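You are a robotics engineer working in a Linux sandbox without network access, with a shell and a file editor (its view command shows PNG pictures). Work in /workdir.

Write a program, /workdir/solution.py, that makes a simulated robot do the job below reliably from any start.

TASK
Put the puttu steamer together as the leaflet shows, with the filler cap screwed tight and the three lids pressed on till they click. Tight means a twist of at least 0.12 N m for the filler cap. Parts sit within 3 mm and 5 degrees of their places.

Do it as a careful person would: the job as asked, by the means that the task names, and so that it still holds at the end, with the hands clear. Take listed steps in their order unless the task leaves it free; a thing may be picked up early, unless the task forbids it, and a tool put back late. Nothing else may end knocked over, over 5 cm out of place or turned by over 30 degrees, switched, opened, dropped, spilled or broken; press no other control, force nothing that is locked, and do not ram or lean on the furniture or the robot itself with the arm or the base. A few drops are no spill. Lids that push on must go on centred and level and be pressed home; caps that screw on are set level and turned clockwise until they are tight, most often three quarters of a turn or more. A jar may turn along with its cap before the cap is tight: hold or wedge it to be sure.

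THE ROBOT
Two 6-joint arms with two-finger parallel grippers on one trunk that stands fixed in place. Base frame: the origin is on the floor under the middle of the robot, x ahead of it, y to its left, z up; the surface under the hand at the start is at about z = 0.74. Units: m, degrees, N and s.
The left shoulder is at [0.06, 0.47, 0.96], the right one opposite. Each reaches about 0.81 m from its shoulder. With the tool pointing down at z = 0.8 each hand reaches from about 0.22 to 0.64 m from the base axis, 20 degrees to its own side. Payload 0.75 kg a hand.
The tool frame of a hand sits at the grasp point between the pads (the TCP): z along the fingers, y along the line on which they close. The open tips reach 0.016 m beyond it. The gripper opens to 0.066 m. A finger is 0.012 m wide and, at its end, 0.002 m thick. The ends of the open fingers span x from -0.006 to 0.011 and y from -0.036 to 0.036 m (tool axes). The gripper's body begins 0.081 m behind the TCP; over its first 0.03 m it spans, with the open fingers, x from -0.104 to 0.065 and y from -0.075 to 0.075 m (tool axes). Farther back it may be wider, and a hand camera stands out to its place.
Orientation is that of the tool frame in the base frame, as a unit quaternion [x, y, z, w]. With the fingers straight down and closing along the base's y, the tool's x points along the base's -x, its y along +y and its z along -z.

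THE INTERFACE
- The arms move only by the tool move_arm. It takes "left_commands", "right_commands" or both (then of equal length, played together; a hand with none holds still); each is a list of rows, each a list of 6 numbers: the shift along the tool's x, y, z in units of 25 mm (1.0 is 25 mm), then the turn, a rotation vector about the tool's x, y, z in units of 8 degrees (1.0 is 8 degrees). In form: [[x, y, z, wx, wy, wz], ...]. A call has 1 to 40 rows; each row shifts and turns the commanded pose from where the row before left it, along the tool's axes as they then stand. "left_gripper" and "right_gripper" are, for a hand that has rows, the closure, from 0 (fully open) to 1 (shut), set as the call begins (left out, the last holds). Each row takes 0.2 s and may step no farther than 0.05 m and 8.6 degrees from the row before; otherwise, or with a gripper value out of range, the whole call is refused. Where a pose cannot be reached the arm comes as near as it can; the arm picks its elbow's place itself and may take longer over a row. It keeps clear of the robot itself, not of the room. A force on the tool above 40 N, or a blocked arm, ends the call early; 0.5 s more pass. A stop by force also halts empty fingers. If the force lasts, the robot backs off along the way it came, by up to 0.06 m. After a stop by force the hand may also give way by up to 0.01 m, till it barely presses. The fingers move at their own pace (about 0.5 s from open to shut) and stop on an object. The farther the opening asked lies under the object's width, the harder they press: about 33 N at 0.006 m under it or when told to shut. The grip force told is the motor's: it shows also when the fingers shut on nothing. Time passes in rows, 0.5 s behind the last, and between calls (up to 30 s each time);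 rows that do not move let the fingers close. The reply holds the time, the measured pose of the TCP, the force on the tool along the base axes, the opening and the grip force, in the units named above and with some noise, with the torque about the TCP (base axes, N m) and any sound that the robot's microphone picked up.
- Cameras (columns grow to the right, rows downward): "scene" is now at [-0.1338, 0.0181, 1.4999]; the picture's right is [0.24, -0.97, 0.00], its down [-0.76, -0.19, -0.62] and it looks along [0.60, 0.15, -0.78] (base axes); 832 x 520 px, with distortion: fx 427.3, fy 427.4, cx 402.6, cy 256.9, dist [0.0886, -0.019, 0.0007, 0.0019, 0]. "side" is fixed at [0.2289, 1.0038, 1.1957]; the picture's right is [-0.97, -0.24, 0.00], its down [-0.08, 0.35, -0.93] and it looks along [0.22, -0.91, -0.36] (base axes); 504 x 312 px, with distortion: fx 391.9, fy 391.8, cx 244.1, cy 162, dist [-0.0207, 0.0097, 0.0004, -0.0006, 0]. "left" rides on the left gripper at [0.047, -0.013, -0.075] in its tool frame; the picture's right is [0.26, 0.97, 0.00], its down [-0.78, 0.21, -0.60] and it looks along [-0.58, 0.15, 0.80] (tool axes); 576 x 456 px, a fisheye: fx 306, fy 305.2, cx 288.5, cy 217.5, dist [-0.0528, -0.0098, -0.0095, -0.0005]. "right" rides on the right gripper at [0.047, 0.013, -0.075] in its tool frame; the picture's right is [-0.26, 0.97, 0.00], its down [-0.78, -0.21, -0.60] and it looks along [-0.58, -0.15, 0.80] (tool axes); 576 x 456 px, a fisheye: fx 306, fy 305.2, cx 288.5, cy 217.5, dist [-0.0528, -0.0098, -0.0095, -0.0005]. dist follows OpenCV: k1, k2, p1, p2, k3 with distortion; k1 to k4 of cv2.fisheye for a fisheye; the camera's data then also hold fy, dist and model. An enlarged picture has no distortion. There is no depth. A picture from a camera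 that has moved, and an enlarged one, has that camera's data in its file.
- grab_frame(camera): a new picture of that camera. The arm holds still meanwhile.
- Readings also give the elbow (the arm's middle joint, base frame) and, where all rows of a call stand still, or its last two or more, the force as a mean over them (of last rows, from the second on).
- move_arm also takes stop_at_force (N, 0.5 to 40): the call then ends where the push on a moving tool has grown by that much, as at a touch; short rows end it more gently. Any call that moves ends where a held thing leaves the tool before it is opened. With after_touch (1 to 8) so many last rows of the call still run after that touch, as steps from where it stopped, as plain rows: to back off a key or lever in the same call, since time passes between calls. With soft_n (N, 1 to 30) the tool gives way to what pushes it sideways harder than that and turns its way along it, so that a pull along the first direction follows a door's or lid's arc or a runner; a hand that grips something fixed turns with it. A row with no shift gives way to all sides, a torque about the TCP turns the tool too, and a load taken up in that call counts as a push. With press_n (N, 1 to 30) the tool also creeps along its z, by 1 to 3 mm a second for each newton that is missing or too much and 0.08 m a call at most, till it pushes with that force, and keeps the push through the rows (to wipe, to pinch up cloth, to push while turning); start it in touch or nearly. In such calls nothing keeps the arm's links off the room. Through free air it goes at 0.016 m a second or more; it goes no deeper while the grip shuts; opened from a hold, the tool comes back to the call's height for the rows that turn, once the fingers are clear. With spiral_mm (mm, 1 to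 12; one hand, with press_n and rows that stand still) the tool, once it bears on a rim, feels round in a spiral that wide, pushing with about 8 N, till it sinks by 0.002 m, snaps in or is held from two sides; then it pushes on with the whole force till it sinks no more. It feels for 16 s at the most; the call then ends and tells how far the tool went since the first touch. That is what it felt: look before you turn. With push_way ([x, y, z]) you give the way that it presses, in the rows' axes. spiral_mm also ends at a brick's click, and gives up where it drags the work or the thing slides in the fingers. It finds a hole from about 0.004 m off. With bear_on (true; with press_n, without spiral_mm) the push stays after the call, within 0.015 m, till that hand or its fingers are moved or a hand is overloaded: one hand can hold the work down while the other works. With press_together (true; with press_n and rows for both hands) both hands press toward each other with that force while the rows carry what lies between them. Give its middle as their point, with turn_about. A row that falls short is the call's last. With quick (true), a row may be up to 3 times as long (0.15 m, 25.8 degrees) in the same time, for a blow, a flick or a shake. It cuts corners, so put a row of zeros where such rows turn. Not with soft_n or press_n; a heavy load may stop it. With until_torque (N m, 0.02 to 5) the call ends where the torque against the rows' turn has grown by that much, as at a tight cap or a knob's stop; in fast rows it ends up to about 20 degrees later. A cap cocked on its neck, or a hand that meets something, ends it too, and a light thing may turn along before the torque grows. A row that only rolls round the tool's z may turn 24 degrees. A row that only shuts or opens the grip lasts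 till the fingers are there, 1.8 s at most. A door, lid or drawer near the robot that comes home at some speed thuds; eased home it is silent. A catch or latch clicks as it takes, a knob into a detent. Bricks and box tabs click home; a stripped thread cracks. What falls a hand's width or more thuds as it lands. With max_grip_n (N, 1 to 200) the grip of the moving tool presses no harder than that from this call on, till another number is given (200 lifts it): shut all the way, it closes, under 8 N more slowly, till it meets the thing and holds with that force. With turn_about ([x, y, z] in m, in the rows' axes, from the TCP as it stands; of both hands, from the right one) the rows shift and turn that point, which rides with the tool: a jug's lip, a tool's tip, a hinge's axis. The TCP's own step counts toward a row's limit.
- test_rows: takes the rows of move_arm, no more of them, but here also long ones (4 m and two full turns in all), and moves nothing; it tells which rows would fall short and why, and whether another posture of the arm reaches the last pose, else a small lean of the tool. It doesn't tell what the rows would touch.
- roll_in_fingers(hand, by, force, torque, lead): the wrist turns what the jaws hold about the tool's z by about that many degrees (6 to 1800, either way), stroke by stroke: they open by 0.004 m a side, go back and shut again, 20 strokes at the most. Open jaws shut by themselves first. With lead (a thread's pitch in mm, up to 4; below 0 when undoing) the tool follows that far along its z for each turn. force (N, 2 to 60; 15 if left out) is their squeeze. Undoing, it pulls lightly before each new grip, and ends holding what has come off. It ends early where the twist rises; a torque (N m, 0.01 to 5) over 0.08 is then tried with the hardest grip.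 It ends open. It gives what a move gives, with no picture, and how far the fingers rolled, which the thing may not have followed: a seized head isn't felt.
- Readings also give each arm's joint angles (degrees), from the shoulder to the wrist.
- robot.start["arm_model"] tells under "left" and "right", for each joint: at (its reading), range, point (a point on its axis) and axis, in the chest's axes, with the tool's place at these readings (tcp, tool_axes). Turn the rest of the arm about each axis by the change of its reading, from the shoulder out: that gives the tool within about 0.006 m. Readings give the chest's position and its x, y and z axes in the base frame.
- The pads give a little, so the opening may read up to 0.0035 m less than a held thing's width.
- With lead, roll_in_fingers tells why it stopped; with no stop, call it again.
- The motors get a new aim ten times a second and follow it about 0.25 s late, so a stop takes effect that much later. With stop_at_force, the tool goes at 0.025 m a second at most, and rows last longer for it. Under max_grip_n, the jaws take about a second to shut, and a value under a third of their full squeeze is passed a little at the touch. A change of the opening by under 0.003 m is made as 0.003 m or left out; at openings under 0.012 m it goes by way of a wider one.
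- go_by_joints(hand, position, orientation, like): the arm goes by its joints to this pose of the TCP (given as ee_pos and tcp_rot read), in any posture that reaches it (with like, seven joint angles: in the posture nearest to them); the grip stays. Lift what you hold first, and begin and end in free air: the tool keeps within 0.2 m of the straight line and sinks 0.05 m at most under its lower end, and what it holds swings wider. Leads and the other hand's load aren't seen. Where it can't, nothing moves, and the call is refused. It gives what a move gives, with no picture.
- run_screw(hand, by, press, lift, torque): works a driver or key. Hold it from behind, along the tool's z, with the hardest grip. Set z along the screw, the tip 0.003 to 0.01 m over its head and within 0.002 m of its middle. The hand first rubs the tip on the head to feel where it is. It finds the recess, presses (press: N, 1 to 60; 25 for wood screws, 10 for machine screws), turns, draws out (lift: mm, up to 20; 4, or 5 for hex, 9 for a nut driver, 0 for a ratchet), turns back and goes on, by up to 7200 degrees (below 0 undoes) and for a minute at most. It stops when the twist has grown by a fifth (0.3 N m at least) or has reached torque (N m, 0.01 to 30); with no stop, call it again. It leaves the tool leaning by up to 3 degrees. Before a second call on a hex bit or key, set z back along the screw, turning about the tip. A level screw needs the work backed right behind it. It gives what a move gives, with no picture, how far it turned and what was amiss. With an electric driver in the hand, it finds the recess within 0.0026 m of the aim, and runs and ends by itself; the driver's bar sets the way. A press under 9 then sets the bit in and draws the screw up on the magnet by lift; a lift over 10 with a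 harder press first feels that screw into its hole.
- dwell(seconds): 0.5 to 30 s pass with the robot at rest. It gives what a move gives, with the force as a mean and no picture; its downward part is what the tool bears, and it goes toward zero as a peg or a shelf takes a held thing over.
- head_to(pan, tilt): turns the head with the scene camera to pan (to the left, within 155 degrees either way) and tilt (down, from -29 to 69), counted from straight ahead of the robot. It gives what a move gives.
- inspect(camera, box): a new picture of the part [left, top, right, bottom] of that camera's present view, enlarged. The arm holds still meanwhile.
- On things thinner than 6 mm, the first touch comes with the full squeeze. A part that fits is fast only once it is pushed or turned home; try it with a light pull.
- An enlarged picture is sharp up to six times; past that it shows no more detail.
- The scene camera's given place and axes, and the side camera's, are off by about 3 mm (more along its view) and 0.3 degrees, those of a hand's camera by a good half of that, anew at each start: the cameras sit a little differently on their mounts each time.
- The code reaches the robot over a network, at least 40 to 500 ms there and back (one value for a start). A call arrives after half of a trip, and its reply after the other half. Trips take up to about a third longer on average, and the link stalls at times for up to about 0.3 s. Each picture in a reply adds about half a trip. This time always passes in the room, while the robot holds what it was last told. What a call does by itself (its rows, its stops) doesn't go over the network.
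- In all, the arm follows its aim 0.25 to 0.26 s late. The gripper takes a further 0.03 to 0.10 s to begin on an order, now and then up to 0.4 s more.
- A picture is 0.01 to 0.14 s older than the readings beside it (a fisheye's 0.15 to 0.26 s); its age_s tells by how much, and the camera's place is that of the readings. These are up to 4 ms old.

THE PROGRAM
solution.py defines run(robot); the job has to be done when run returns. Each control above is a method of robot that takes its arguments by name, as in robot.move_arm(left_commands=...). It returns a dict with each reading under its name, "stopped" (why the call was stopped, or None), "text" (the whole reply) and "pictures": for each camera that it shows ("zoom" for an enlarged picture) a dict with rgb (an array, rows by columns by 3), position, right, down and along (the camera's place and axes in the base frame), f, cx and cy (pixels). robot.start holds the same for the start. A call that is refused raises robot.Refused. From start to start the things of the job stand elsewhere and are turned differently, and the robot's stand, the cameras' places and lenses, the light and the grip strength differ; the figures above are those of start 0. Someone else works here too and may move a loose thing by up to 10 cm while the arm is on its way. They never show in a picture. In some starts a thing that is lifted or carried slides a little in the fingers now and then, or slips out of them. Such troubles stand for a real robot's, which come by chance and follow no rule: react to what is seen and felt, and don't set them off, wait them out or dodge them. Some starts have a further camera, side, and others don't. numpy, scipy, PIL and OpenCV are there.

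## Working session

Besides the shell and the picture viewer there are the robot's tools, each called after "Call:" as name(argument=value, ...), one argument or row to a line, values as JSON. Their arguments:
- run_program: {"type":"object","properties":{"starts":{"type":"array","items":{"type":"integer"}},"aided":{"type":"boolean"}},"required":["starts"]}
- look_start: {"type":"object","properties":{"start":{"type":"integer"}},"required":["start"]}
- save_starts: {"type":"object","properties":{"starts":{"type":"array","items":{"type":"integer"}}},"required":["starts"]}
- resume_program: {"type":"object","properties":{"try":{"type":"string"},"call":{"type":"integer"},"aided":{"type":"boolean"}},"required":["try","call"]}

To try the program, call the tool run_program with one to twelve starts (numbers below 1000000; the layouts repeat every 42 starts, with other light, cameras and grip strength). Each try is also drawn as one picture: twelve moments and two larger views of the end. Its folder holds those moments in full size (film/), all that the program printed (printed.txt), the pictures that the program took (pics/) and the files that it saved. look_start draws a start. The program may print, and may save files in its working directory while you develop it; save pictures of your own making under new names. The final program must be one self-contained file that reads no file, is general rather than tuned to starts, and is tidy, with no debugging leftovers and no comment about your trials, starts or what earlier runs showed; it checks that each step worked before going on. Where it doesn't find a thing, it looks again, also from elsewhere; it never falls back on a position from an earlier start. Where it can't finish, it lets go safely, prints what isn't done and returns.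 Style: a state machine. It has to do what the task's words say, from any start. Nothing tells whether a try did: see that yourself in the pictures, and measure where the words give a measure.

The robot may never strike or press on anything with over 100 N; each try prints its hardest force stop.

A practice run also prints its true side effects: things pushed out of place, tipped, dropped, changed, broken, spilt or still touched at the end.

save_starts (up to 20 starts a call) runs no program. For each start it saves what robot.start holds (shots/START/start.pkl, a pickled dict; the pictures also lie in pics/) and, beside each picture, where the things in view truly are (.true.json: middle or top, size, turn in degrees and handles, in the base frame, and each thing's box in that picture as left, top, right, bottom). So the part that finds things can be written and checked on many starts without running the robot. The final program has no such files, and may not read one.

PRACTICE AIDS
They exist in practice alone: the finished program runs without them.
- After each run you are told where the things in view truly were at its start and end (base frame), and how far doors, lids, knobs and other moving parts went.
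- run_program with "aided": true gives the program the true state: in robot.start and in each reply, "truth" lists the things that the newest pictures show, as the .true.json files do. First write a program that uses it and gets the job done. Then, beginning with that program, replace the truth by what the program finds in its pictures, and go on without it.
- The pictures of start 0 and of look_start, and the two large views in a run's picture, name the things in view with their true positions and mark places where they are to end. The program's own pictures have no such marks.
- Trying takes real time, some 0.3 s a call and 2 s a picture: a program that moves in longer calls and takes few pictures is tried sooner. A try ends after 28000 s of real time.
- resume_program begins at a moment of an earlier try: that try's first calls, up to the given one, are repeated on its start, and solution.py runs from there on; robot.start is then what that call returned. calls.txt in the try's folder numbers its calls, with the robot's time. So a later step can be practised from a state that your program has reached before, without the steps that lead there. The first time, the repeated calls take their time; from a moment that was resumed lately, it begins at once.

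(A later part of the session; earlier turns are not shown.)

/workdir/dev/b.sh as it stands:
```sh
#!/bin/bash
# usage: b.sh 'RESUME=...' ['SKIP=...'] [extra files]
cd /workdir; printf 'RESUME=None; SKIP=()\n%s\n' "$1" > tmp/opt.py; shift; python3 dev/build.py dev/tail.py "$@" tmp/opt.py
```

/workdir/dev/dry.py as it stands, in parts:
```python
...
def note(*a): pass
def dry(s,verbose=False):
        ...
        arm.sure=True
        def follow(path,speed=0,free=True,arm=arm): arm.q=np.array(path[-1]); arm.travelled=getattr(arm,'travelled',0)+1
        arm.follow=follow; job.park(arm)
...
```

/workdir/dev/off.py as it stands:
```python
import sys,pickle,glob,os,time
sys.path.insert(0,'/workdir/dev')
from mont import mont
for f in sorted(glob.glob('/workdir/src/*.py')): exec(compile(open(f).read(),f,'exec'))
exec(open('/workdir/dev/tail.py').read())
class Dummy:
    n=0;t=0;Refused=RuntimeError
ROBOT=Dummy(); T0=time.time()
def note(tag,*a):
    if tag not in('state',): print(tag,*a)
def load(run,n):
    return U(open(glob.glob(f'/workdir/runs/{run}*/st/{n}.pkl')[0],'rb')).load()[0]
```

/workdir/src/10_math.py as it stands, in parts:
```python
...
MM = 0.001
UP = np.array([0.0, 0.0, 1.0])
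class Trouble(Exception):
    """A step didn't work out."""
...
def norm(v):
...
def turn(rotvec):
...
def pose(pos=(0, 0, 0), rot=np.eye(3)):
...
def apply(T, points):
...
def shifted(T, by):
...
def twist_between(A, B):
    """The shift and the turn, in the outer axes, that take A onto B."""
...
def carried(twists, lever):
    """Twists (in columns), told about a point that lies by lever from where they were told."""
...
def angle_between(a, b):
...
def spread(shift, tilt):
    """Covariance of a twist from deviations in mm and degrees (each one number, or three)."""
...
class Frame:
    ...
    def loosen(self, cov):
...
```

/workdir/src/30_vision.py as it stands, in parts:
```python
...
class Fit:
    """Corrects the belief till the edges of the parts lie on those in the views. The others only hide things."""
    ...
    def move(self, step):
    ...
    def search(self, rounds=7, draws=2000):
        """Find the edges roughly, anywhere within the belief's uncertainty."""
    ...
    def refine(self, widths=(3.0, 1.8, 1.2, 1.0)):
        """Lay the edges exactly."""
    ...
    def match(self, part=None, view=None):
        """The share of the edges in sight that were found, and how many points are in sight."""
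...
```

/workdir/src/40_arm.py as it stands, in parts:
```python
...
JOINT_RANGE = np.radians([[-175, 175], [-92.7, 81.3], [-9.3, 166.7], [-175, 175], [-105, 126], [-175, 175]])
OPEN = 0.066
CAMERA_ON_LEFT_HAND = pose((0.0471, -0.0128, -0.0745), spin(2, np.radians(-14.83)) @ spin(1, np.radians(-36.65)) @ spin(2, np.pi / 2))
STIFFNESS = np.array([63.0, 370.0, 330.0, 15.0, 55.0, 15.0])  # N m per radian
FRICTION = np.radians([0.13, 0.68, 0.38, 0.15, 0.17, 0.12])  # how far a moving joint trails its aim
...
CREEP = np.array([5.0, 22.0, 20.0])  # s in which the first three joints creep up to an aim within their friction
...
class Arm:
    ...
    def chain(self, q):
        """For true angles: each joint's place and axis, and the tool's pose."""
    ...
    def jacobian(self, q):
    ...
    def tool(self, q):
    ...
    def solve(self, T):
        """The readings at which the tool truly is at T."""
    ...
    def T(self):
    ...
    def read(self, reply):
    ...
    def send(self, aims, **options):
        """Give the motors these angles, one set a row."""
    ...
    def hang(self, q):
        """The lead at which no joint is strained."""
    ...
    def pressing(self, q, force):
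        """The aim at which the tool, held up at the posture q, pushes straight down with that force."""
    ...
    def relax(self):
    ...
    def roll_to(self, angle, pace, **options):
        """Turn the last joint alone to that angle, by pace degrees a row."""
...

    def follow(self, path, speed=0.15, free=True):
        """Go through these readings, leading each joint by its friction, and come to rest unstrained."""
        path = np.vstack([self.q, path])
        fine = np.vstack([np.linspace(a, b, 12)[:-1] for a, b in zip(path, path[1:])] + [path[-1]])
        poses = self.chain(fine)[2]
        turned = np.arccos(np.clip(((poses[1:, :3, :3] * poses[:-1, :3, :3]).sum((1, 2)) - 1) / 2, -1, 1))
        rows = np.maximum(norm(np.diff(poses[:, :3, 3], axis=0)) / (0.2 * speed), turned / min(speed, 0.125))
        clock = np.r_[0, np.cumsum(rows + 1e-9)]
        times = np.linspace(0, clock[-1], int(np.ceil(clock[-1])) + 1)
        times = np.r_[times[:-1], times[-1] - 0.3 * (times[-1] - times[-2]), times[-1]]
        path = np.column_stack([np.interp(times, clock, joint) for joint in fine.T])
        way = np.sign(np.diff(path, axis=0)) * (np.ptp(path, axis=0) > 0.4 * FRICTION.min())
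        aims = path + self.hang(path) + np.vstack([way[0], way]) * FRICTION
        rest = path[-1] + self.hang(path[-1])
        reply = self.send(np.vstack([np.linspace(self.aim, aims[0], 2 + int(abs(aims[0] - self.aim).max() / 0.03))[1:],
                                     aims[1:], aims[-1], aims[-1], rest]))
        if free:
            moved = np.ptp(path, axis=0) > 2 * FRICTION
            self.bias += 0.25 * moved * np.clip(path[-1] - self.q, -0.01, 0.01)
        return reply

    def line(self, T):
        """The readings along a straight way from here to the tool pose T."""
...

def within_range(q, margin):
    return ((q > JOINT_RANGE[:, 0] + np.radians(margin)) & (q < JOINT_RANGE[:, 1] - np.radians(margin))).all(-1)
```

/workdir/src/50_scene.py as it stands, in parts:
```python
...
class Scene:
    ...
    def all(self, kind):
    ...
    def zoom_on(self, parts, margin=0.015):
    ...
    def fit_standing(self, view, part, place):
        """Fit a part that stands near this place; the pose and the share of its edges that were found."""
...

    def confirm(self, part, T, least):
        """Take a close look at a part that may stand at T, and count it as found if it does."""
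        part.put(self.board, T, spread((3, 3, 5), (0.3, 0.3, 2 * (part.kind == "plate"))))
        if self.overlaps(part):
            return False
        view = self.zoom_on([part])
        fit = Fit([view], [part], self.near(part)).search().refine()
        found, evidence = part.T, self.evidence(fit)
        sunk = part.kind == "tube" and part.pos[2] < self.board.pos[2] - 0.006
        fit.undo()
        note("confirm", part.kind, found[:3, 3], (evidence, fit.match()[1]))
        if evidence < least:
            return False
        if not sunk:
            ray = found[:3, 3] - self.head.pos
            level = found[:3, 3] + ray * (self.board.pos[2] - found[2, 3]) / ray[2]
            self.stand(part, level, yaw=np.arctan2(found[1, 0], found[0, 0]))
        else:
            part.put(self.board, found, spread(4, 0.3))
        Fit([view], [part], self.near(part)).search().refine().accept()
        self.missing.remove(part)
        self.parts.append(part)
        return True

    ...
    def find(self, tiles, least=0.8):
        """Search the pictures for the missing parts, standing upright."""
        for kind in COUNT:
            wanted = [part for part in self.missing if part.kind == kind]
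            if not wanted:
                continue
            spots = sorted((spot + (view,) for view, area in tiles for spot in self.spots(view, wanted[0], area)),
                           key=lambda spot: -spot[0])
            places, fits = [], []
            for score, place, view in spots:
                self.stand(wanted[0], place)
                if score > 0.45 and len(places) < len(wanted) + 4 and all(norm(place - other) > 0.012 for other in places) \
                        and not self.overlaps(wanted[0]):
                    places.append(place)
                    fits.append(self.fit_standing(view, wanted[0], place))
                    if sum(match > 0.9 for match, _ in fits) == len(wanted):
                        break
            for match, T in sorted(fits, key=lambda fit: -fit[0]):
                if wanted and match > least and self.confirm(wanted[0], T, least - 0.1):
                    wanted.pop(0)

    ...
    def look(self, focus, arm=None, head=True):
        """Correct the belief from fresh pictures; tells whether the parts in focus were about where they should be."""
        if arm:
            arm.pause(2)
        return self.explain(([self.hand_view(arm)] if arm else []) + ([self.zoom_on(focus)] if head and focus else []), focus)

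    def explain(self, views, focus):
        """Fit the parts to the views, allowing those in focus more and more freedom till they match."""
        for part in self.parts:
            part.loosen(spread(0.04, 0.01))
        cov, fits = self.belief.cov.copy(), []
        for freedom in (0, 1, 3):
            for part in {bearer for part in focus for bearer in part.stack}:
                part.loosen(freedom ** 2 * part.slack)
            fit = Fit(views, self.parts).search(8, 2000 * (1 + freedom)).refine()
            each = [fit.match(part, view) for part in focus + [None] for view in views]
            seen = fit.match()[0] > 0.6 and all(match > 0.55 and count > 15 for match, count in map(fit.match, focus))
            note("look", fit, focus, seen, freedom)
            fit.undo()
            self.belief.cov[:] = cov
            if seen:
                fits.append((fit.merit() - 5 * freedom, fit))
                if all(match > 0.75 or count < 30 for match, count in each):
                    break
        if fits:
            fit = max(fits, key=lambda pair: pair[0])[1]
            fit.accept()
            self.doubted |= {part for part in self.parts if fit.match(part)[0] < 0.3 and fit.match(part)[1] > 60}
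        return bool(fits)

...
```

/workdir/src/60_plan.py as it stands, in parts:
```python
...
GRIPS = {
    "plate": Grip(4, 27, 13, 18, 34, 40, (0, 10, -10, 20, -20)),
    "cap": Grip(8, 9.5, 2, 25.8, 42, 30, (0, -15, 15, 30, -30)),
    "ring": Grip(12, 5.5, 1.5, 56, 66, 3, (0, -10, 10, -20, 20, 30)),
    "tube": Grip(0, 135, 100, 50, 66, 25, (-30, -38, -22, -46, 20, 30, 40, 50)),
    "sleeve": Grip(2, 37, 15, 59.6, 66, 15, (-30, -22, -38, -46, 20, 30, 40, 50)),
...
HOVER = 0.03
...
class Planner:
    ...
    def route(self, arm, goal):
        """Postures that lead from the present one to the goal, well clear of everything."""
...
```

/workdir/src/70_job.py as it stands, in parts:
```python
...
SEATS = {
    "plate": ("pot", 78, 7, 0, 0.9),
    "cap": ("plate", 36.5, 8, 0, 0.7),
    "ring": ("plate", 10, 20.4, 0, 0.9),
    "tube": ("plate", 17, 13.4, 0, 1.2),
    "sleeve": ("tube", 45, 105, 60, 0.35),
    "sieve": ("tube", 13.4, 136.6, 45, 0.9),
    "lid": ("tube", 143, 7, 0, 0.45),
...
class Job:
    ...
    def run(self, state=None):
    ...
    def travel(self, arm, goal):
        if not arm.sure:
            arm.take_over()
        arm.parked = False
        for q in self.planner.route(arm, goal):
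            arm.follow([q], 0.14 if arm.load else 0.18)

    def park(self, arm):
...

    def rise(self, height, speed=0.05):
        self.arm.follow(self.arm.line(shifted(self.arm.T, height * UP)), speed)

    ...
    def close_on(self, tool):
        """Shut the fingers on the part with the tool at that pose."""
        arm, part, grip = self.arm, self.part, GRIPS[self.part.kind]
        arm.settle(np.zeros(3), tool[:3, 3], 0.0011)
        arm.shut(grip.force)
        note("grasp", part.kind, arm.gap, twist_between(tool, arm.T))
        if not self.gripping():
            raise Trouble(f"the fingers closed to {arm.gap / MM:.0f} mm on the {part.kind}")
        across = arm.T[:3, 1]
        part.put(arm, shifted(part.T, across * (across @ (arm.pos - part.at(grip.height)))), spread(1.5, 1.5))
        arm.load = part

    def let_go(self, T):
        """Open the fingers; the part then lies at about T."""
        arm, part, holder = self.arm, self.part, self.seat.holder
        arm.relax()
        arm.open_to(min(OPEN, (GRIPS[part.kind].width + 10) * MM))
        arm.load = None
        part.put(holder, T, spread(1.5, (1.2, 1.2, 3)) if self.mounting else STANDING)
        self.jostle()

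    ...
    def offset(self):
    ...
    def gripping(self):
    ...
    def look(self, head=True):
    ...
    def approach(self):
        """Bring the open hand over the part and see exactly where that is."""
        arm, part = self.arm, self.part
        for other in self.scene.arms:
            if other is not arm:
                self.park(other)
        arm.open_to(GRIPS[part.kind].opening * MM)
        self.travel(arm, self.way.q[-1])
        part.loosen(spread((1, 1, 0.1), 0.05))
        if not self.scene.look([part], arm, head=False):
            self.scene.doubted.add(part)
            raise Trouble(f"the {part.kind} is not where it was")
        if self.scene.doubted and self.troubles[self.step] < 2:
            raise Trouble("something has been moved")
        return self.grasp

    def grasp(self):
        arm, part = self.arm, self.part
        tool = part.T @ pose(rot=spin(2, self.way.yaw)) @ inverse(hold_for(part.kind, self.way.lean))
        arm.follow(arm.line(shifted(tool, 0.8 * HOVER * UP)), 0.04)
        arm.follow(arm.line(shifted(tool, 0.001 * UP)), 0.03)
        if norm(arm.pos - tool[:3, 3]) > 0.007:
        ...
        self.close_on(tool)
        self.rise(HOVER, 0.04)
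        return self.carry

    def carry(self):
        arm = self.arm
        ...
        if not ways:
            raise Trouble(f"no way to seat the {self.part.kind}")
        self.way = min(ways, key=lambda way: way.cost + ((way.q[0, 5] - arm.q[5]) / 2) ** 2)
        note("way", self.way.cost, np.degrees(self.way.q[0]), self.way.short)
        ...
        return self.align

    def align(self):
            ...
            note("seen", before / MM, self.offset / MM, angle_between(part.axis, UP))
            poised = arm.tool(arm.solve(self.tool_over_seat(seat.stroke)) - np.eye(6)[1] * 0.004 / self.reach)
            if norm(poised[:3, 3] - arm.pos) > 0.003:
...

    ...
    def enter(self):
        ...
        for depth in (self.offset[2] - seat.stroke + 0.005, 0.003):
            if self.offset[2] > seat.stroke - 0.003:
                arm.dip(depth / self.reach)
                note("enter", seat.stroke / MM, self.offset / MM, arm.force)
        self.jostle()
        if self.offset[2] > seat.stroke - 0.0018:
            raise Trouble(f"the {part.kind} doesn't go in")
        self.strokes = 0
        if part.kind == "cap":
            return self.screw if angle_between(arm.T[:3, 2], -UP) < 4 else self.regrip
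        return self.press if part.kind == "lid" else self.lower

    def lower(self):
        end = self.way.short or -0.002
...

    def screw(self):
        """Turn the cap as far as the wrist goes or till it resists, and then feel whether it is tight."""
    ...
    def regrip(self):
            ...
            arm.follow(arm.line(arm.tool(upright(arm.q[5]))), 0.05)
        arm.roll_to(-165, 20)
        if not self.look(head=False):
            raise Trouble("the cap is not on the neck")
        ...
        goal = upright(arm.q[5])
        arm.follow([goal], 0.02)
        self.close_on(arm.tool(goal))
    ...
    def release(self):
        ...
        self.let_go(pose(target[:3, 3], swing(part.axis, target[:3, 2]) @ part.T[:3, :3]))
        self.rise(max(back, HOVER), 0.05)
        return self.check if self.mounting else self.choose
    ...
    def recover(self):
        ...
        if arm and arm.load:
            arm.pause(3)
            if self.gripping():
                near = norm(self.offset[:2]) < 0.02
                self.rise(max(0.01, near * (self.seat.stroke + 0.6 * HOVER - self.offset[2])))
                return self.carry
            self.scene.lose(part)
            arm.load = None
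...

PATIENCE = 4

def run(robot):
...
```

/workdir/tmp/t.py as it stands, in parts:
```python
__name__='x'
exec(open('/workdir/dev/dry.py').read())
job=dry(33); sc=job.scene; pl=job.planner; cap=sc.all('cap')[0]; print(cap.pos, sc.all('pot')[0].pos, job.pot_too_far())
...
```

```bash
cd /workdir
python3 - <<'EOF'
p='/workdir/src/40_arm.py'; s=open(p).read()
a=s.index("    def follow(self"); b=s.index("def within_range")
s=s[:a]+'''    def paced(self, path, speed):
        """Postures along a path, one a row, that start and end gently."""
        fine = np.vstack([np.linspace(a, b, 12)[:-1] for a, b in zip(path, path[1:])] + [path[-1]])
        poses = self.chain(fine)[2]
        turned = np.arccos(np.clip(((poses[1:, :3, :3] * poses[:-1, :3, :3]).sum((1, 2)) - 1) / 2, -1, 1))
        rows = np.maximum(norm(np.diff(poses[:, :3, 3], axis=0)) / (0.2 * speed), turned / (0.33 if speed > BRISK else 0.12))
        clock = np.r_[0, np.cumsum(rows + 1e-9)]
        count = np.arange(1, np.ceil(clock[-1] + 1.2) + 1)
        times = np.cumsum(np.minimum(1, 0.45 * np.minimum(count, count[::-1])))
        return np.column_stack([np.interp(times * clock[-1] / times[-1], clock, joint) for joint in fine.T])

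    def follow(self, legs, speed, free=True):
        """Go along these legs of readings, leading each joint by its friction, and come to rest unstrained."""
        path = self.q[None]
        for leg in legs:
            path = np.vstack([path, self.paced(np.vstack([path[-1], leg]), speed)])
        steps = np.diff(path, axis=0)
        way = np.sign(steps) * (np.ptp(path, axis=0) > 0.4 * FRICTION.min())
        aims = path[1:] + self.hang(path[1:]) + way * FRICTION
        first = np.linspace(self.aim, aims[0] - steps[0], 2 + int(abs(aims[0] - steps[0] - self.aim).max() / 0.03))[1:]
        self.send(np.vstack([first, aims, aims[-1], aims[-1], path[-1] + self.hang(path[-1])]), quick=speed > BRISK)
        if free:
            moved = abs(steps[-3:].sum(0)) > 1.5 * FRICTION
            self.bias += 0.25 * moved * np.clip(path[-1] - self.q, -0.01, 0.01)
            note("followed", speed, np.degrees(path[-1] - self.q), way[-1], np.degrees(self.bias))

    def lines(self, *goals):
        """Legs of readings that take the tool straight from here to each of these poses in turn."""
        legs = []
        for start, goal in zip((self.T,) + goals, goals):
            twist = twist_between(start, goal)
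            shares = np.linspace(0, 1, 2 + int(norm(twist[:3]) / 0.01 + norm(twist[3:]) / 0.05))[1:]
            legs.append(self.solve(np.array([pose(start[:3, 3] + s * twist[:3], turn(s * twist[3:]) @ start[:3, :3]) for s in shares])))
        path = np.vstack([self.q] + legs)
        if not within_range(path[1:], 0.5).all() or abs(np.diff(path, axis=0)).max() > 1:
            raise Trouble(f"the {self.name} arm doesn't reach there")
        return legs

    def settle(self, point, goal, within):
        """Bring a point of the tool's frame to the goal with the first three joints, whose last bit is crept."""
        boost = np.ones(3)
        for _ in range(8):
            now, before = apply(self.T, point), self.q[:3]
            miss = goal - now
            if norm(miss * (1, 1, 0.3)) < within:
                break
            step = np.linalg.solve(carried(self.jacobian(self.q), now - self.pos)[:3, :3], miss)
            jump = abs(step) > 0.5 * FRICTION[:3]
            lead = np.where(jump, step + np.sign(step) * FRICTION[:3] * boost, np.clip(step * CREEP / 2, -FRICTION[:3], FRICTION[:3]) * 0.9)
            base, hold = (self.q + self.hang(self.q))[:3], self.aim[3:]
            self.send([np.r_[base + lead, hold]] * (4 if jump.any() else 11) + [np.r_[base + step, hold]])
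            note("settle", miss / MM, np.degrees(step), np.degrees(lead), np.degrees(self.q[:3] - before))
            boost = np.where(jump & ((self.q[:3] - before) / step < 0.4), boost + 0.35, 1)

    def pause(self, rows, **options):
        return self.send([self.aim] * rows, **options)

    def set_opening(self, gap):
        """The fingers go there during the next move."""
        self.closure = float(np.clip(1 - gap / OPEN, 0, 1))

    def open_to(self, gap):
        self.set_opening(gap)
        self.pause(1)

    def shut(self, force):
        self.closure = 1.0
        self.pause(5 if force < 8 else 2, max_grip_n=force)


'''+s[b:]
s=s.replace("OPEN = 0.066\n","OPEN = 0.066\nBRISK = 0.2  # m/s; faster moves need quick rows\n")
open(p,'w').write(s)

p='/workdir/src/50_scene.py'; s=open(p).read()
s=s.replace('''            seen = fit.match()[0] > 0.6 and all(match > 0.55 and count > 15 for match, count in map(fit.match, focus))
''','''            seen = all(match > 0.55 or count < 40 for match, count in map(fit.match, focus)) \\
                and all(match > 0.55 and count > 15 for match, count in map(fit.match, focus[:1] + [None]))
''')
s=s.replace("if all(match > 0.75 or count < 30 for match, count in each):","if all(match > 0.75 - 10 / max(count, 1) for match, count in each):")
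s=s.replace('''        if arm:
            arm.pause(2)
''','')
s=s.replace('''    def confirm(self, part, T, least):
        """Take a close look at a part that may stand at T, and count it as found if it does."""''','''    def confirm(self, part, T, view, least):
        """Count a part that may stand at T as found if it does; without a view, a close look is taken."""''')
s=s.replace("        view = self.zoom_on([part])\n        fit = Fit([view], [part], self.near(part)).search().refine()\n        found,","        view = view or self.zoom_on([part])\n        fit = Fit([view], [part], self.near(part)).search().refine()\n        found,")
s=s.replace("fits.append(self.fit_standing(view, wanted[0], place))","fits.append(self.fit_standing(view, wanted[0], place) + (view,))")
s=s.replace("sum(match > 0.9 for match, _ in fits)","sum(fit[0] > 0.9 for fit in fits)")
s=s.replace('''            for match, T in sorted(fits, key=lambda fit: -fit[0]):
                if wanted and match > least and self.confirm(wanted[0], T, least - 0.1):''','''            for match, T, view in sorted(fits, key=lambda fit: -fit[0]):
                plain = match > 0.92 and kind not in ("pot", "plate", "tube")
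                if wanted and match > least and self.confirm(wanted[0], T, view if plain else None, least - 0.1):''')
open(p,'w').write(s)

p='/workdir/src/70_job.py'; s=open(p).read()
s=s.replace('''        for q in self.planner.route(arm, goal):
            arm.follow([q], 0.14 if arm.load else 0.18)
''','''        arm.follow(self.planner.route(arm, goal), 0.18 if arm.load else 0.28)
''')
s=s.replace("self.arm.follow(self.arm.line(shifted(self.arm.T, height * UP)), speed)","self.arm.follow(self.arm.lines(shifted(self.arm.T, height * UP)), speed)")
s=s.replace("def rise(self, height, speed=0.05)","def rise(self, height, speed=0.07)")
s=s.replace("arm.line(","arm.lines(")
s=s.replace('''        arm.open_to(GRIPS[part.kind].opening * MM)
        self.travel(arm, self.way.q[-1])''','''        arm.set_opening(GRIPS[part.kind].opening * MM)
        self.travel(arm, self.way.q[-1])''')
s=s.replace('''        arm.follow(arm.lines(shifted(tool, 0.8 * HOVER * UP)), 0.04)
        arm.follow(arm.lines(shifted(tool, 0.001 * UP)), 0.03)
''','''        arm.follow(arm.lines(shifted(tool, HOVER * UP), shifted(tool, 0.0005 * UP)), 0.04)
''')
s=s.replace("arm.settle(np.zeros(3), tool[:3, 3], 0.0011)","arm.settle(np.zeros(3), tool[:3, 3], 0.0011 if part.kind in (\"cap\", \"ring\", \"lid\") else 0.0016)")
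s=s.replace("self.rise(HOVER, 0.04)","self.rise(HOVER, 0.05)").replace("self.rise(max(back, HOVER), 0.05)","self.rise(max(back, HOVER))")
s=s.replace("        arm.relax()\n        arm.open_to(min","        if part.kind in (\"cap\", \"lid\"):\n            arm.relax()\n        arm.open_to(min")
s=s.replace('"plate": ("pot", 78, 7, 0, 0.9)','"plate": ("pot", 78, 7, 0, 1.1)').replace('20.4, 0, 0.9)','20.4, 0, 1.1)').replace('13.4, 0, 1.2)','13.4, 0, 1.5)').replace('136.6, 45, 0.9)','136.6, 45, 1.0)')
s=s.replace('''        self.way = min(ways, key=lambda way: way.cost + ((way.q[0, 5] - arm.q[5]) / 2) ** 2)''','''        roll = -2.4 if self.part.kind == "cap" else arm.q[5]
        self.way = min(ways, key=lambda way: way.cost + ((way.q[0, 5] - roll) / 2) ** 2)''')
s=s.replace("np.eye(6)[1] * 0.004 / self.reach","np.eye(6)[1] * 0.005 / self.reach")
s=s.replace('''            if self.offset[2] > seat.stroke - 0.003:
                arm.dip''','''            if self.offset[2] > seat.stroke - 0.0022:
                arm.dip''')
s=s.replace('''        if self.offset[2] > seat.stroke - 0.0018:
            raise Trouble(f"the {part.kind} doesn't go in")
        self.strokes = 0
        if part.kind == "cap":
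            return self.screw if angle_between(arm.T[:3, 2], -UP) < 4 else self.regrip
''','''        if part.kind == "cap":
            return self.start_thread
        if self.offset[2] > seat.stroke - 0.002:
            raise Trouble(f"the {part.kind} doesn't go in")
''')
s=s.replace('''    def screw(self):''','''    def start_thread(self):
        """Give the cap a first small turn and see that it has come down on the thread."""
        arm = self.arm
        self.strokes, upright = 0, angle_between(arm.T[:3, 2], -UP) < 4
        arm.send([arm.pressing(arm.q, 3)] * 3)
        if upright and self.offset[2] > 0.006:
            arm.roll_to(min(np.degrees(arm.aim[5]) + 60, 165), 10)
        if self.offset[2] > 0.006:
            arm.pause(2)
            self.part.loosen(spread(1, 1))
            if not self.look() or self.offset[2] > 0.0068:
                raise Trouble("the cap doesn't take the thread")
        return self.screw if upright else self.regrip

    def screw(self):''')
s=s.replace('''        arm.roll_to(-165, 20)
        if not''','''        arm.roll_to(-165, 22)
        arm.pause(1)
        if not''')
s=s.replace("arm.follow([goal], 0.02)","arm.follow([goal[None]], 0.02)")
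s=s.replace('''            arm.pause(3)
            if self.gripping():
                near = norm(self.offset[:2]) < 0.02
''','''            arm.pause(3)
            near = norm(self.offset[:2]) < 0.02
            if self.gripping() and near and part.kind == "cap" and self.mounting and self.offset[2] < 0.0068:
                return self.regrip
            if self.gripping():
''')
open(p,'w').write(s)
p='/workdir/dev/dry.py'; s=open(p).read()
s=s.replace("arm.q=np.array(path[-1]);","arm.q=np.array(path[-1]).reshape(-1,6)[-1];")
open(p,'w').write(s)
EOF
sed -i 's/^PATIENCE = 4$//' src/70_job.py && sed -i 's/^TIGHT = 0.22.*/&\nPATIENCE = 4  # troubles with one step/' src/70_job.py
dev/b.sh "SKIP=[(k,n) for k in ('ring','tube','sleeve','sieve','lid') for n in (1,2)]; PATIENCE=0"; (for i in 1 2 3 4 5 6; do sleep 40; top -bn1 | head -12; done > tmp/top.txt 2>&1 &)
```

```text
1627 lines
```

Call:
run_program(
  starts=[0,39],
)

```text
start 0: the program ran to its end; ended at 262 s after 116 calls; force stops 0; side effects: pu seal is still touched; picture: runs/014_start0/film.png
truly, at the start (base frame, m): puttu pot middle [0.442, 0.128, 0.794], turned 90.0 degrees; nozzle plate middle [0.467, 0.346, 0.774], turned -75.0 degrees; sealing ring middle [0.294, 0.418, 0.755], turned 90.0 degrees; puttu tube middle [0.553, -0.045, 0.827], turned -80.0 degrees; coir sleeve middle [0.407, -0.032, 0.777], turned 90.0 degrees; stemmed sieve middle [0.538, 0.524, 0.814], turned -74.0 degrees; sealing ring middle [0.306, 0.328, 0.755], turned 175.0 degrees; puttu tube middle [0.517, -0.127, 0.827], turned 90.0 degrees; coir sleeve middle [0.426, -0.13, 0.777], turned -176.0 degrees; stemmed sieve middle [0.444, 0.538, 0.814], turned 5.0 degrees; sealing ring middle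 [0.294, 0.238, 0.755], turned 90.0 degrees; puttu tube middle [0.53, -0.276, 0.827], turned 45.0 degrees; coir sleeve middle [0.428, -0.265, 0.777], turned -129.0 degrees; stemmed sieve middle [0.301, 0.5, 0.814], turned 70.0 degrees; filler cap middle [0.286, 0.167, 0.759], turned 113.0 degrees; tube lid middle [0.287, 0.014, 0.765], turned 64.0 degrees
truly, at the end (base frame, m): puttu pot middle [0.439, 0.129, 0.794], turned 87.0 degrees; nozzle plate middle [0.438, 0.13, 0.852], turned -89.0 degrees; sealing ring middle [0.294, 0.418, 0.756], turned 91.0 degrees; puttu tube middle [0.553, -0.045, 0.827], turned -80.0 degrees; coir sleeve middle [0.407, -0.032, 0.777], turned 90.0 degrees; stemmed sieve middle [0.538, 0.524, 0.814], turned -74.0 degrees; sealing ring middle [0.306, 0.328, 0.755], turned 175.0 degrees; puttu tube middle [0.517, -0.127, 0.827], turned 90.0 degrees; coir sleeve middle [0.426, -0.13, 0.777], turned -177.0 degrees; stemmed sieve middle [0.444, 0.538, 0.814], turned 5.0 degrees; sealing ring middle [0.294, 0.238, 0.755], turned 90.0 degrees; puttu tube middle [0.53, -0.276, 0.827], turned 45.0 degrees; coir sleeve middle [0.428, -0.265, 0.777], turned -129.0 degrees; stemmed sieve middle [0.301, 0.5, 0.814], turned 70.0 degrees; filler cap middle [0.438, 0.13, 0.873], turned -156.0 degrees; tube lid middle [0.287, 0.014, 0.765], turned 64.0 degrees
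grasp: the fingers closed to 34 mm on the ring
todo [('ring', 0)] 5 wall 736

start 39: the program ran to its end; ended at 261 s after 124 calls; force stops 0; side effects: pu board is still touched; pu seal is still touched; picture: runs/014_start39/film.png
truly, at the start (base frame, m): puttu pot middle [0.547, 0.126, 0.794], turned 91.0 degrees; nozzle plate middle [0.567, 0.345, 0.774], turned -74.0 degrees; sealing ring middle [0.396, 0.43, 0.755], turned 91.0 degrees; puttu tube middle [0.625, -0.032, 0.827], turned 91.0 degrees; coir sleeve middle [0.391, 0.149, 0.777], turned -3.0 degrees; stemmed sieve middle [0.644, 0.508, 0.814], turned -153.0 degrees; sealing ring middle [0.394, 0.323, 0.755], turned 91.0 degrees; puttu tube middle [0.628, -0.127, 0.827], turned 91.0 degrees; coir sleeve middle [0.534, -0.019, 0.777], turned -95.0 degrees; stemmed sieve middle [0.484, 0.492, 0.814], turned 40.0 degrees; sealing ring middle [0.405, 0.242, 0.755], turned 98.0 degrees; puttu tube middle [0.647, -0.206, 0.827], turned 73.0 degrees; coir sleeve middle [0.53, -0.195, 0.777], turned -25.0 degrees; stemmed sieve middle [0.371, 0.518, 0.814], turned -133.0 degrees; filler cap middle [0.398, 0.056, 0.759], turned -139.0 degrees; tube lid middle [0.394, -0.043, 0.765], turned 3.0 degrees
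truly, at the end (base frame, m): puttu pot middle [0.531, 0.15, 0.794], turned 90.0 degrees; nozzle plate middle [0.53, 0.151, 0.852], turned -75.0 degrees; sealing ring middle [0.396, 0.43, 0.755], turned 90.0 degrees; puttu tube middle [0.625, -0.032, 0.827], turned 91.0 degrees; coir sleeve middle [0.391, 0.149, 0.777], turned -3.0 degrees; stemmed sieve middle [0.644, 0.508, 0.814], turned -153.0 degrees; sealing ring middle [0.394, 0.323, 0.755], turned 91.0 degrees; puttu tube middle [0.628, -0.127, 0.827], turned 91.0 degrees; coir sleeve middle [0.534, -0.019, 0.777], turned -95.0 degrees; stemmed sieve middle [0.484, 0.492, 0.814], turned 40.0 degrees; sealing ring middle [0.405, 0.242, 0.755], turned 98.0 degrees; puttu tube middle [0.647, -0.206, 0.827], turned 73.0 degrees; coir sleeve middle [0.53, -0.195, 0.777], turned -25.0 degrees; stemmed sieve middle [0.371, 0.518, 0.814], turned -133.0 degrees; filler cap middle [0.53, 0.151, 0.873], turned 178.0 degrees; tube lid middle [0.394, -0.043, 0.765], turned 3.0 degrees
grasp: the fingers closed to 43 mm on the ring
todo [('ring', 0)] 5 wall 708
```

```bash
cd /workdir; head -24 tmp/top.txt | cut -c1-100; grep -v "confirm\|followed" runs/014_start0/log.txt | cut -c1-170; echo; grep "stroke\|tighten\|CHECK\|regrip \|grasp \|enter " runs/014_start39/log.txt | cut -c1-170
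```

```text
top - 13:37:49 up  2:23,  0 users,  load average: 0.03, 0.06, 0.11
Tasks: 79 total, 1 running, 78 sleep, 0 d-sleep, 0 stopped, 0 zombie
%Cpu(s):  2.4 us,  2.4 sy,  0.0 ni, 95.2 id,  0.0 wa,  0.0 hi,  0.0 si,  0.0 st 
MiB Mem :   3984.7 total,   3816.7 free,    264.7 used,     54.6 buff/cache     
MiB Swap:      0.0 total,      0.0 free,      0.0 used.   3720.0 avail Mem 

  PID USER      PR  NI    VIRT    RES    SHR S  %CPU  %MEM     TIME+ COMMAND
  441 root      20   0   22160  16436   5520 S   4.9   0.4   0:59.05 python3.13
    1 root      10 -10   67364  13192  10076 S   0.0   0.3   0:25.14 process_a+
    2 root      20   0       0      0      0 S   0.0   0.0   0:00.00 kthreadd
    3 root      20   0       0      0      0 S   0.0   0.0   0:00.00 pool_work+
    4 root       0 -20       0      0      0 I   0.0   0.0   0:00.00 kworker/R+
top - 13:38:29 up  2:24,  0 users,  load average: 0.01, 0.05, 0.10
Tasks: 79 total, 1 running, 78 sleep, 0 d-sleep, 0 stopped, 0 zombie
%Cpu(s):  2.4 us,  2.4 sy,  0.0 ni, 95.1 id,  0.0 wa,  0.0 hi,  0.0 si,  0.0 st 
MiB Mem :   3984.7 total,   3816.4 free,    265.0 used,     54.6 buff/cache     
MiB Swap:      0.0 total,      0.0 free,      0.0 used.   3719.8 avail Mem 

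  PID USER      PR  NI    VIRT    RES    SHR S  %CPU  %MEM     TIME+ COMMAND
    1 root      10 -10   67364  13192  10076 S   0.0   0.3   0:25.23 process_a+
    2 root      20   0       0      0      0 S   0.0   0.0   0:00.00 kthreadd
    3 root      20   0       0      0      0 S   0.0   0.0   0:00.00 pool_work+
    4 root       0 -20       0      0      0 I   0.0   0.0   0:00.00 kworker/R+
    5 root       0 -20       0      0      0 I   0.0   0.0   0:00.00 kworker/R+
   0    0.0 state survey [('plate', 0)] None cpu 1 wall 0
  20   34.8 look True 0 0.93/755 u 1.7 low:
  22   39.8 look True 0 0.92/1154 u 1.4 low:
  24   44.1 look True 0 0.89/1223 u 2.0 low:plate 0.59/81
  27   52.2 look True 0 0.90/859 u 2.3 low:
  29   57.3 look True 0 0.94/780 u 2.8 low:
  31   61.5 look True 0 0.90/1251 u 3.1 low:
  31   61.5 state choose [('plate', 0)] None cpu 16 wall 143
  31   61.5 plans [(0.1, 'left', array([0.46, 0.35, 0.75]), 0)]
  31   61.5 state approach [('plate', 0)] left cpu 16 wall 143
  33   65.6 look True 0 0.94/654 plate 0.94/577 u 3.1 low:
  33   65.6 state grasp [('plate', 0)] left cpu 17 wall 152
  35   71.2 grasp plate 0.0173 [ 0.43  0.18  0.96 -0.    0.    0.08]
  36   73.9 state carry [('plate', 0)] left cpu 17 wall 168
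  36   73.9 way 0.0172 [-43.25  49.24  60.06   3.5   69.87 -19.12] 0.0
  37   78.2 state align [('plate', 0)] left cpu 17 wall 177
  39   78.2 look True 0 0.93/639 plate 0.93/477 pot 0.00/0 | 0.90/932 plate 0.90/526 pot 0.73/82 u 2.1 low:
  39   78.2 seen [-1.8  -0.38 23.8 ] [-1.48 -0.07 23.68] 0.0807
  40   83.0 state enter [('plate', 0)] left cpu 18 wall 193
  41   85.5 enter 7.0 [-0.87 -0.08  2.53] [-1.4  2.9 -2.9]
  41   85.5 state lower [('plate', 0)] left cpu 18 wall 197
  42   87.8 lower -2.0 [ 0.06 -0.67 -0.49] [ 2.  -1.7  2.1]
  42   87.8 state release [('plate', 0)] left cpu 18 wall 205
  44   91.8 state check [('plate', 0)] left cpu 18 wall 213
  46   91.8 look True 0 0.92/759 plate 0.91/582 pot 0.00/0 | 0.93/888 plate 0.91/618 pot 0.00/0 u 1.3 low:
  46   91.8 CHECK plate [ 0.23 -0.58 -0.51] 0.0728
  46   91.8 state choose [('cap', 0)] left cpu 19 wall 220
  46   91.8 plans [(0.7, 'left', array([0.28, 0.17, 0.75]), 0)]
  46   91.8 state approach [('cap', 0)] left cpu 19 wall 220
  48   97.1 look True 0 0.95/564 cap 0.88/90 u 2.2 low:
  48   97.1 state grasp [('cap', 0)] left cpu 19 wall 230
  50  102.8 grasp cap 0.0252 [ 0.06 -0.2   1.89 -0.07 -0.06  0.06]
  51  105.5 state carry [('cap', 0)] left cpu 19 wall 243
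  51  105.5 way 0.053 [-43.45  47.38  58.61   3.65  73.14 -89.34] 0.0
  52  111.2 state align [('cap', 0)] left cpu 20 wall 255
  54  111.2 look True 0 0.97/596 cap 0.95/66 plate 0.96/330 | 0.91/913 cap 0.98/37 plate 0.89/760 u 2.7 low:
  54  111.2 seen [ 0.93  1.08 27.57] [ 0.64  0.39 28.09] 1.2965
  57  116.1 look True 0 0.96/564 cap 0.96/67 plate 0.93/307 | 0.93/851 cap 0.96/36 plate 0.92/699 u 1.2 low:
  57  116.1 seen [ 0.11 -0.13 14.8 ] [ 0.17 -0.15 14.74] 0.9781
  58  120.1 settle [ 0.41 -0.43 -1.73] [-0.    0.31 -0.2 ] [-0.01  0.61 -0.58] [ 0.01  0.02 -0.17]
  59  123.4 settle [-0.43  0.11 -2.43] [-0.02  0.27  0.  ] [-0.05  0.61  0.04] [-0.02  0.01 -0.02]
  60  125.4 settle [-0.04 -0.45 -2.42] [-0.04  0.35 -0.15] [-0.09  1.03 -0.34] [ 0.01  0.03 -0.06]
  61  127.3 settle [ 0.2  -0.63 -2.42] [-0.03  0.39 -0.22] [-0.08  1.31 -0.6 ] [ 0.02  0.32 -0.14]
  62  129.2 settle [-0.98 -0.35 -0.31] [-0.1  -0.03  0.1 ] [-0.23 -0.25  0.34] [-0.01 -0.04  0.01]
  63  131.2 settle [-0.93 -0.32 -0.57] [-0.1   0.01  0.09] [-0.27  0.11  0.34] [-0.12  0.02  0.03]
  64  133.1 settle [-0.7   0.75 -0.19] [ 0.01 -0.11  0.23] [ 0.01 -0.61  0.61] [-0.01 -0.04  0.29]
  64  133.1 state enter [('cap', 0)] left cpu 22 wall 305
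  65  135.6 enter 8.0 [-0.86 -0.05  5.81] [-1.8  1.6  0. ]
  66  138.1 enter 8.0 [-0.77  0.16  5.4 ] [-1.1  0.8  0.1]
  66  138.1 state start_thread [('cap', 0)] left cpu 22 wall 323
  67  139.6 state screw [('cap', 0)] left cpu 22 wall 330
  69  149.0 stroke None 139.5665 [0.63 0.61 3.77] [-0.27 -0.15  0.01] [-1.2  3.4  2. ]
  69  149.0 state regrip [('cap', 0)] left cpu 22 wall 368
  74  156.7 look True 0 0.94/1154 cap 0.91/122 plate 0.93/667 u 1.5 low:
  74  156.7 regrip [0.06 0.   4.06]
  76  162.0 settle [0.05 1.35 2.85] [ 0.11 -0.49  0.31] [ 0.24 -1.17  0.69] [ 0.15 -0.17  0.16]
  77  163.6 grasp cap 0.0238 [-0.31  0.5  -1.99  0.08  0.17 -0.08]
  77  163.6 state screw [('cap', 0)] left cpu 23 wall 397
  79  176.8 stroke None 139.6246 [-1.08  1.32  2.24] [ 0.23 -0.11  0.01] [ 0.4 -0.8  4.5]
  79  176.8 state regrip [('cap', 0)] left cpu 23 wall 450
  84  184.5 look True 0 0.94/1161 cap 0.94/126 plate 0.93/687 u 2.1 low:
  84  184.5 regrip [ 0.1  -0.14  2.85]
  86  189.5 grasp cap 0.0248 [ 0.07  0.2  -2.5  -0.07  0.12 -0.15]
  86  189.5 state screw [('cap', 0)] left cpu 23 wall 477
  88  201.6 stroke None 139.5889 [-0.92  0.72  1.42] [0.28 0.13 0.04] [ 0.1 -0.9  4.1]
  88  201.6 state regrip [('cap', 0)] left cpu 23 wall 528
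  93  209.0 look True 0 0.94/1171 cap 0.91/123 plate 0.94/703 u 2.1 low:
  93  209.0 regrip [ 0.03 -0.03  1.23]
  95  213.8 grasp cap 0.0245 [-0.11  0.73 -0.95 -0.06  0.07 -0.03]
  95  213.8 state screw [('cap', 0)] left cpu 24 wall 558
  97  224.4 STOPPED stopped in row 25 (left hand): the torque grew by the amount asked; the commanded pose is now the measured one
  97  224.4 stroke stopped in row 25 (left hand): the torque grew by the amount asked; the commanded pose is now the measured one 67.8454 [-1.1   1.31 -0.02] [0.02 0.11 0
  99  227.4 tighten 70.0405 [-1.27  1.47 -0.05] [ 0.08 -0.06  0.19] [ 2.8 -2.1  8. ]
 100  228.7 tighten 73.69 [-1.34  1.46 -0.08] [-0.02  0.16  0.32] [ 2.5 -2.   9. ]
 101  230.0 tighten 77.8694 [-1.73  1.7  -0.09] [-0.2  -0.33  0.22] [-2.5  2.4  5.8]
 102  231.5 tighten 80.6838 [-1.6   1.61 -0.28] [0.03 0.1  0.46] [ 1.  -2.6  9.8]
 103  232.8 tighten 84.5643 [-1.44  1.55 -0.22] [-0.16 -0.06  0.35] [-1.2  0.7  8. ]
 103  232.8 state release [('cap', 0)] left cpu 24 wall 653
 106  237.7 state check [('cap', 0)] left cpu 24 wall 665
 108  237.7 look True 0 0.94/1024 cap 0.92/91 plate 0.96/575 | 0.91/1007 cap 0.90/105 plate 0.91/781 u 2.1 low:
 108  237.7 CHECK cap [-0.09 -0.03 -0.  ] 0.4871
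 108  237.7 state choose [('ring', 0)] left cpu 26 wall 673
 108  237.7 plans [(1.1, 'left', array([0.29, 0.42, 0.75]), 0)]
 108  237.7 state approach [('ring', 0)] left cpu 26 wall 673
 111  246.4 look True 0 0.97/609 ring 0.97/248 u 1.2 low:
 111  246.4 state grasp [('ring', 0)] left cpu 27 wall 687
 113  252.5 settle [ 2.02 -0.62  0.42] [-0.03  0.04 -0.27] [-0.06  0.38 -0.65] [ 0.05  0.02 -0.04]
 114  254.4 settle [ 1.61 -0.76  0.43] [-0.08  0.01 -0.21] [-0.21  0.05 -0.73] [-0.04 -0.07 -0.35]
 115  257.7 settle [-1.23  0.07 -0.6 ] [-0.05  0.08  0.11] [-0.12  0.61  0.34] [-0.05  0.16  0.2 ]
 116  261.6 grasp ring 0.0337 [-0.78  0.31 -0.36 -0.02  0.39  0.03]
 116  261.6 TROUBLE the fingers closed to 34 mm on the ring
 116  261.6 state review [('ring', 0)] left cpu 27 wall 736

  33   63.4 state grasp [('plate', 0)] left cpu 17 wall 148
  35   69.0 grasp plate 0.0173 [ 0.57 -0.73  1.67 -0.17 -0.31 -0.06]
  40   80.5 state enter [('plate', 0)] left cpu 18 wall 188
  41   82.9 enter 7.0 [0.85 0.23 6.61] [ 3.5 -2.9 -1. ]
  42   85.4 enter 7.0 [-0.73  1.22 -0.19] [10.4 -6.9  0.7]
  48   94.8 CHECK plate [ 0.09  0.18 -0.24] 0.031
  50  101.4 state grasp [('cap', 0)] left cpu 20 wall 253
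  53  108.9 grasp cap 0.0248 [ 1.08 -1.13  3.37 -0.52 -0.25  0.01]
  62  132.9 state enter [('cap', 0)] left cpu 22 wall 319
  63  135.3 enter 8.0 [-0.12 -0.89  8.83] [-4.8  3.1 -0.6]
  64  137.8 enter 8.0 [-0.22 -0.37  5.29] [-5.5  3.2  0. ]
  65  139.2 state regrip [('cap', 0)] left cpu 22 wall 340
  71  146.5 regrip [ 0.01 -0.01  5.31]
  73  151.1 grasp cap 0.0245 [-0.04 -0.29  0.07  0.12 -0.16  0.04]
  75  159.8 stroke None 139.376 [-0.04  0.2   3.46] [0.09 0.09 0.03] [ 8.3 -5.   9.4]
  75  159.8 state regrip [('cap', 0)] left cpu 23 wall 402
  80  167.4 regrip [0.03 0.   3.96]
  83  173.7 grasp cap 0.0241 [-1.49 -0.01 -2.13  0.13  0.31  0.07]
  85  183.2 stroke None 139.5713 [-0.77  0.14  1.89] [0.03 0.11 0.04] [ 4.8 -3.9  5.3]
  85  183.2 state regrip [('cap', 0)] left cpu 24 wall 464
  90  190.7 regrip [ 0.04 -0.01  2.32]
  97  204.7 grasp cap 0.0248 [-0.    0.25 -0.63  0.11  0.01 -0.04]
  99  213.4 stroke None 139.56 [-0.03  0.99  0.78] [-0.1  -0.25  0.08] [-7.8  4.6  1.7]
  99  213.4 state regrip [('cap', 0)] left cpu 24 wall 541
 104  220.8 regrip [ 0.11 -0.12  1.08]
 106  225.5 grasp cap 0.0238 [-0.57 -0.38 -2.27  0.04  0.09 -0.15]
 108  231.8 stroke stopped in row 18 (left hand): the torque grew by the amount asked; the commanded pose is now the measured one -6.8432 [-1.44  0.89  0.05] [-0.03  0.05
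 110  234.7 tighten -5.3398 [-1.35  1.06 -0.21] [0.03 0.18 0.19] [ 3.  -2.2  8.9]
 111  235.9 tighten -1.3295 [-1.19  0.92 -0.28] [-0.15 -0.08  0.21] [-4.   1.5  6.9]
 112  237.2 tighten 2.6843 [-1.17  1.17 -0.23] [-0.03 -0.17  0.24] [-8.9  4.7  5.8]
 113  238.4 tighten 6.5919 [-0.99  1.26 -0.56] [ 0.01 -0.09  0.23] [ 3.9 -2.7 10.9]
 118  243.4 CHECK cap [-0.18  0.06  0.1 ] 0.4645
 121  251.2 state grasp [('ring', 0)] left cpu 28 wall 655
 124  260.6 grasp ring 0.0435 [ 0.26 -0.15  1.67  0.05  0.03 -0.28]
```

```bash
cd /workdir/runs/014_start0 && ls film | tail -4; python3 -c "
import cv2;i=cv2.imread('film.png');print(i.shape);cv2.imwrite('../../tmp/m.png',i[int(i.shape[0]*.5):])"; grep followed log.txt | cut -c1-200 | head -30
```

```text
08_157s.png
09_188s.png
10_224s.png
11_262s.png
(1000, 1280, 3)
   2    4.9 followed 0.28 [-0.02 -0.08  0.26 -0.09 -0.13  0.03] [ 1. -1.  1.  1.  1.  1.] [-0.   -0.02  0.07  0.   -0.03  0.01]
   4    9.6 followed 0.28 [-0.31  0.01  0.09  0.05  0.15 -0.5 ] [-1. -1.  1.  1. -1. -1.] [-0.08  0.    0.02  0.    0.04 -0.13]
  19   34.8 followed 0.28 [-0.03 -0.03  0.01 -0.    0.11  0.13] [ 1.  1. -1.  1. -1.  1.] [-0.08 -0.01  0.02  0.    0.07 -0.09]
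  21   39.8 followed 0.28 [ 0.   -0.08  0.12 -0.03 -0.13  0.43] [ 1.  1.  1. -1. -1. -1.] [-0.08 -0.01  0.05  0.    0.03  0.02]
  23   44.1 followed 0.28 [ 0.21  0.18 -0.17  0.   -0.06 -0.03] [-1. -1.  1.  1.  1.  1.] [-0.03  0.04  0.01  0.    0.02  0.01]
  25   48.8 followed 0.28 [ 0.32  0.02  0.15  0.06 -0.17  0.34] [-1. -1.  1.  0.  1.  1.] [ 0.05  0.04  0.05  0.   -0.02  0.1 ]
  26   52.2 followed 0.28 [-0.01  0.01 -0.06  0.12 -0.08 -0.09] [-1.  1. -1. -1. -1. -1.] [-0.01 -0.02  0.05  0.   -0.05 -0.02]
  28   57.3 followed 0.28 [ 0.09 -0.04  0.25 -0.24 -0.17  0.18] [-1.  1.  1.  1. -1.  1.] [ 0.02 -0.02  0.11 -0.06 -0.09  0.03]
  30   61.5 followed 0.28 [ 0.   -0.09  0.18 -0.08  0.18  0.06] [ 1. -1.  1.  1.  1. -1.] [ 0.02 -0.04  0.16 -0.06 -0.05  0.04]
  32   65.6 followed 0.28 [-0.03  0.03  0.01  0.09 -0.16 -0.1 ] [ 0.  1.  1. -1. -1. -1.] [ 0.02 -0.03  0.16 -0.06 -0.09  0.02]
  34   69.7 followed 0.04 [-0.04 -0.02  0.16  0.16 -0.35  0.05] [ 0.  1.  1. -1. -1.  1.] [ 0.02 -0.04  0.16 -0.06 -0.18  0.02]
  36   73.9 followed 0.05 [ 0.03 -0.35 -0.18 -0.01  0.15 -0.12] [ 0. -1. -1.  0.  1. -0.] [ 0.02 -0.12  0.16 -0.06 -0.14  0.02]
  37   78.2 followed 0.18 [ 0.14  0.1  -0.42  0.04  0.25  0.33] [-1.  1. -1. -0.  1. -1.] [ 0.05 -0.1   0.05 -0.06 -0.08  0.1 ]
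  40   83.0 followed 0.03 [ 0.02  0.06  0.05 -0.01  0.03  0.07] [ 1.  1.  1. -1. -1.  1.] [ 0.05 -0.1   0.07 -0.06 -0.07  0.12]
  44   91.8 followed 0.07 [-0.01 -0.13 -0.16  0.01  0.39 -0.23] [ 0. -1. -1.  0.  1. -0.] [ 0.05 -0.13  0.03 -0.06  0.03  0.12]
  47   97.1 followed 0.28 [ 0.14 -0.22  0.31 -0.01  0.1   0.19] [-1. -1.  1.  1. -1.  1.] [ 0.09 -0.13  0.1  -0.06  0.05  0.17]
  49  101.3 followed 0.04 [ 0.02  0.18  0.02 -0.05 -0.13  0.11] [ 0.  1.  1. -0. -1.  1.] [ 0.09 -0.08  0.1  -0.06  0.02  0.17]
  51  105.5 followed 0.05 [-0.02  0.1  -0.3   0.14  0.08 -0.4 ] [ 0. -1. -1. -0.  1.  0.] [ 0.09 -0.06  0.1  -0.06  0.04  0.17]
  52  111.2 followed 0.18 [-0.12  0.06  0.2  -0.09 -0.36 -0.37] [ 1.  1. -1.  1.  1. -1.] [ 0.06 -0.04  0.16 -0.06 -0.05  0.08]
  55  116.1 followed 0.03 [-0.09  0.35 -0.26  0.21  0.05 -0.07] [-1.  1.  1.  1. -1. -1.] [ 0.04 -0.04  0.09 -0.01 -0.04  0.06]
  75  160.1 followed 0.02 [ 0.09 -0.35  0.06  0.06  0.29  0.11] [ 1. -1.  1. -1. -1.  0.] [ 0.06 -0.04  0.11  0.01  0.04  0.06]
  85  188.0 followed 0.02 [-0.08 -0.16 -0.21  0.12  0.37 -0.26] [-1. -1.  1.  1. -1.  0.] [ 0.06 -0.04  0.11  0.04  0.13  0.06]
  94  212.3 followed 0.02 [-0.09  0.03 -0.28  0.02  0.18 -0.13] [-1. -1.  1.  1.  0.  0.] [ 0.06 -0.04  0.11  0.04  0.13  0.06]
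 106  237.7 followed 0.07 [ 0.03  0.58 -0.09  0.06  0.39  0.25] [ 0. -1. -1.  0.  1. -1.] [0.06 0.1  0.08 0.04 0.23 0.06]
 110  246.4 followed 0.28 [-0.12 -0.21 -0.09  0.26 -0.   -0.31] [ 1. -1.  1.  1. -1. -1.] [ 0.03  0.05  0.06  0.04  0.23 -0.02]
 112  250.6 followed 0.04 [-0.12 -0.16 -0.12  0.22 -0.17 -0.13] [ 0.  1.  1. -1. -1.  1.] [ 0.03  0.01  0.06  0.04  0.18 -0.02]
```

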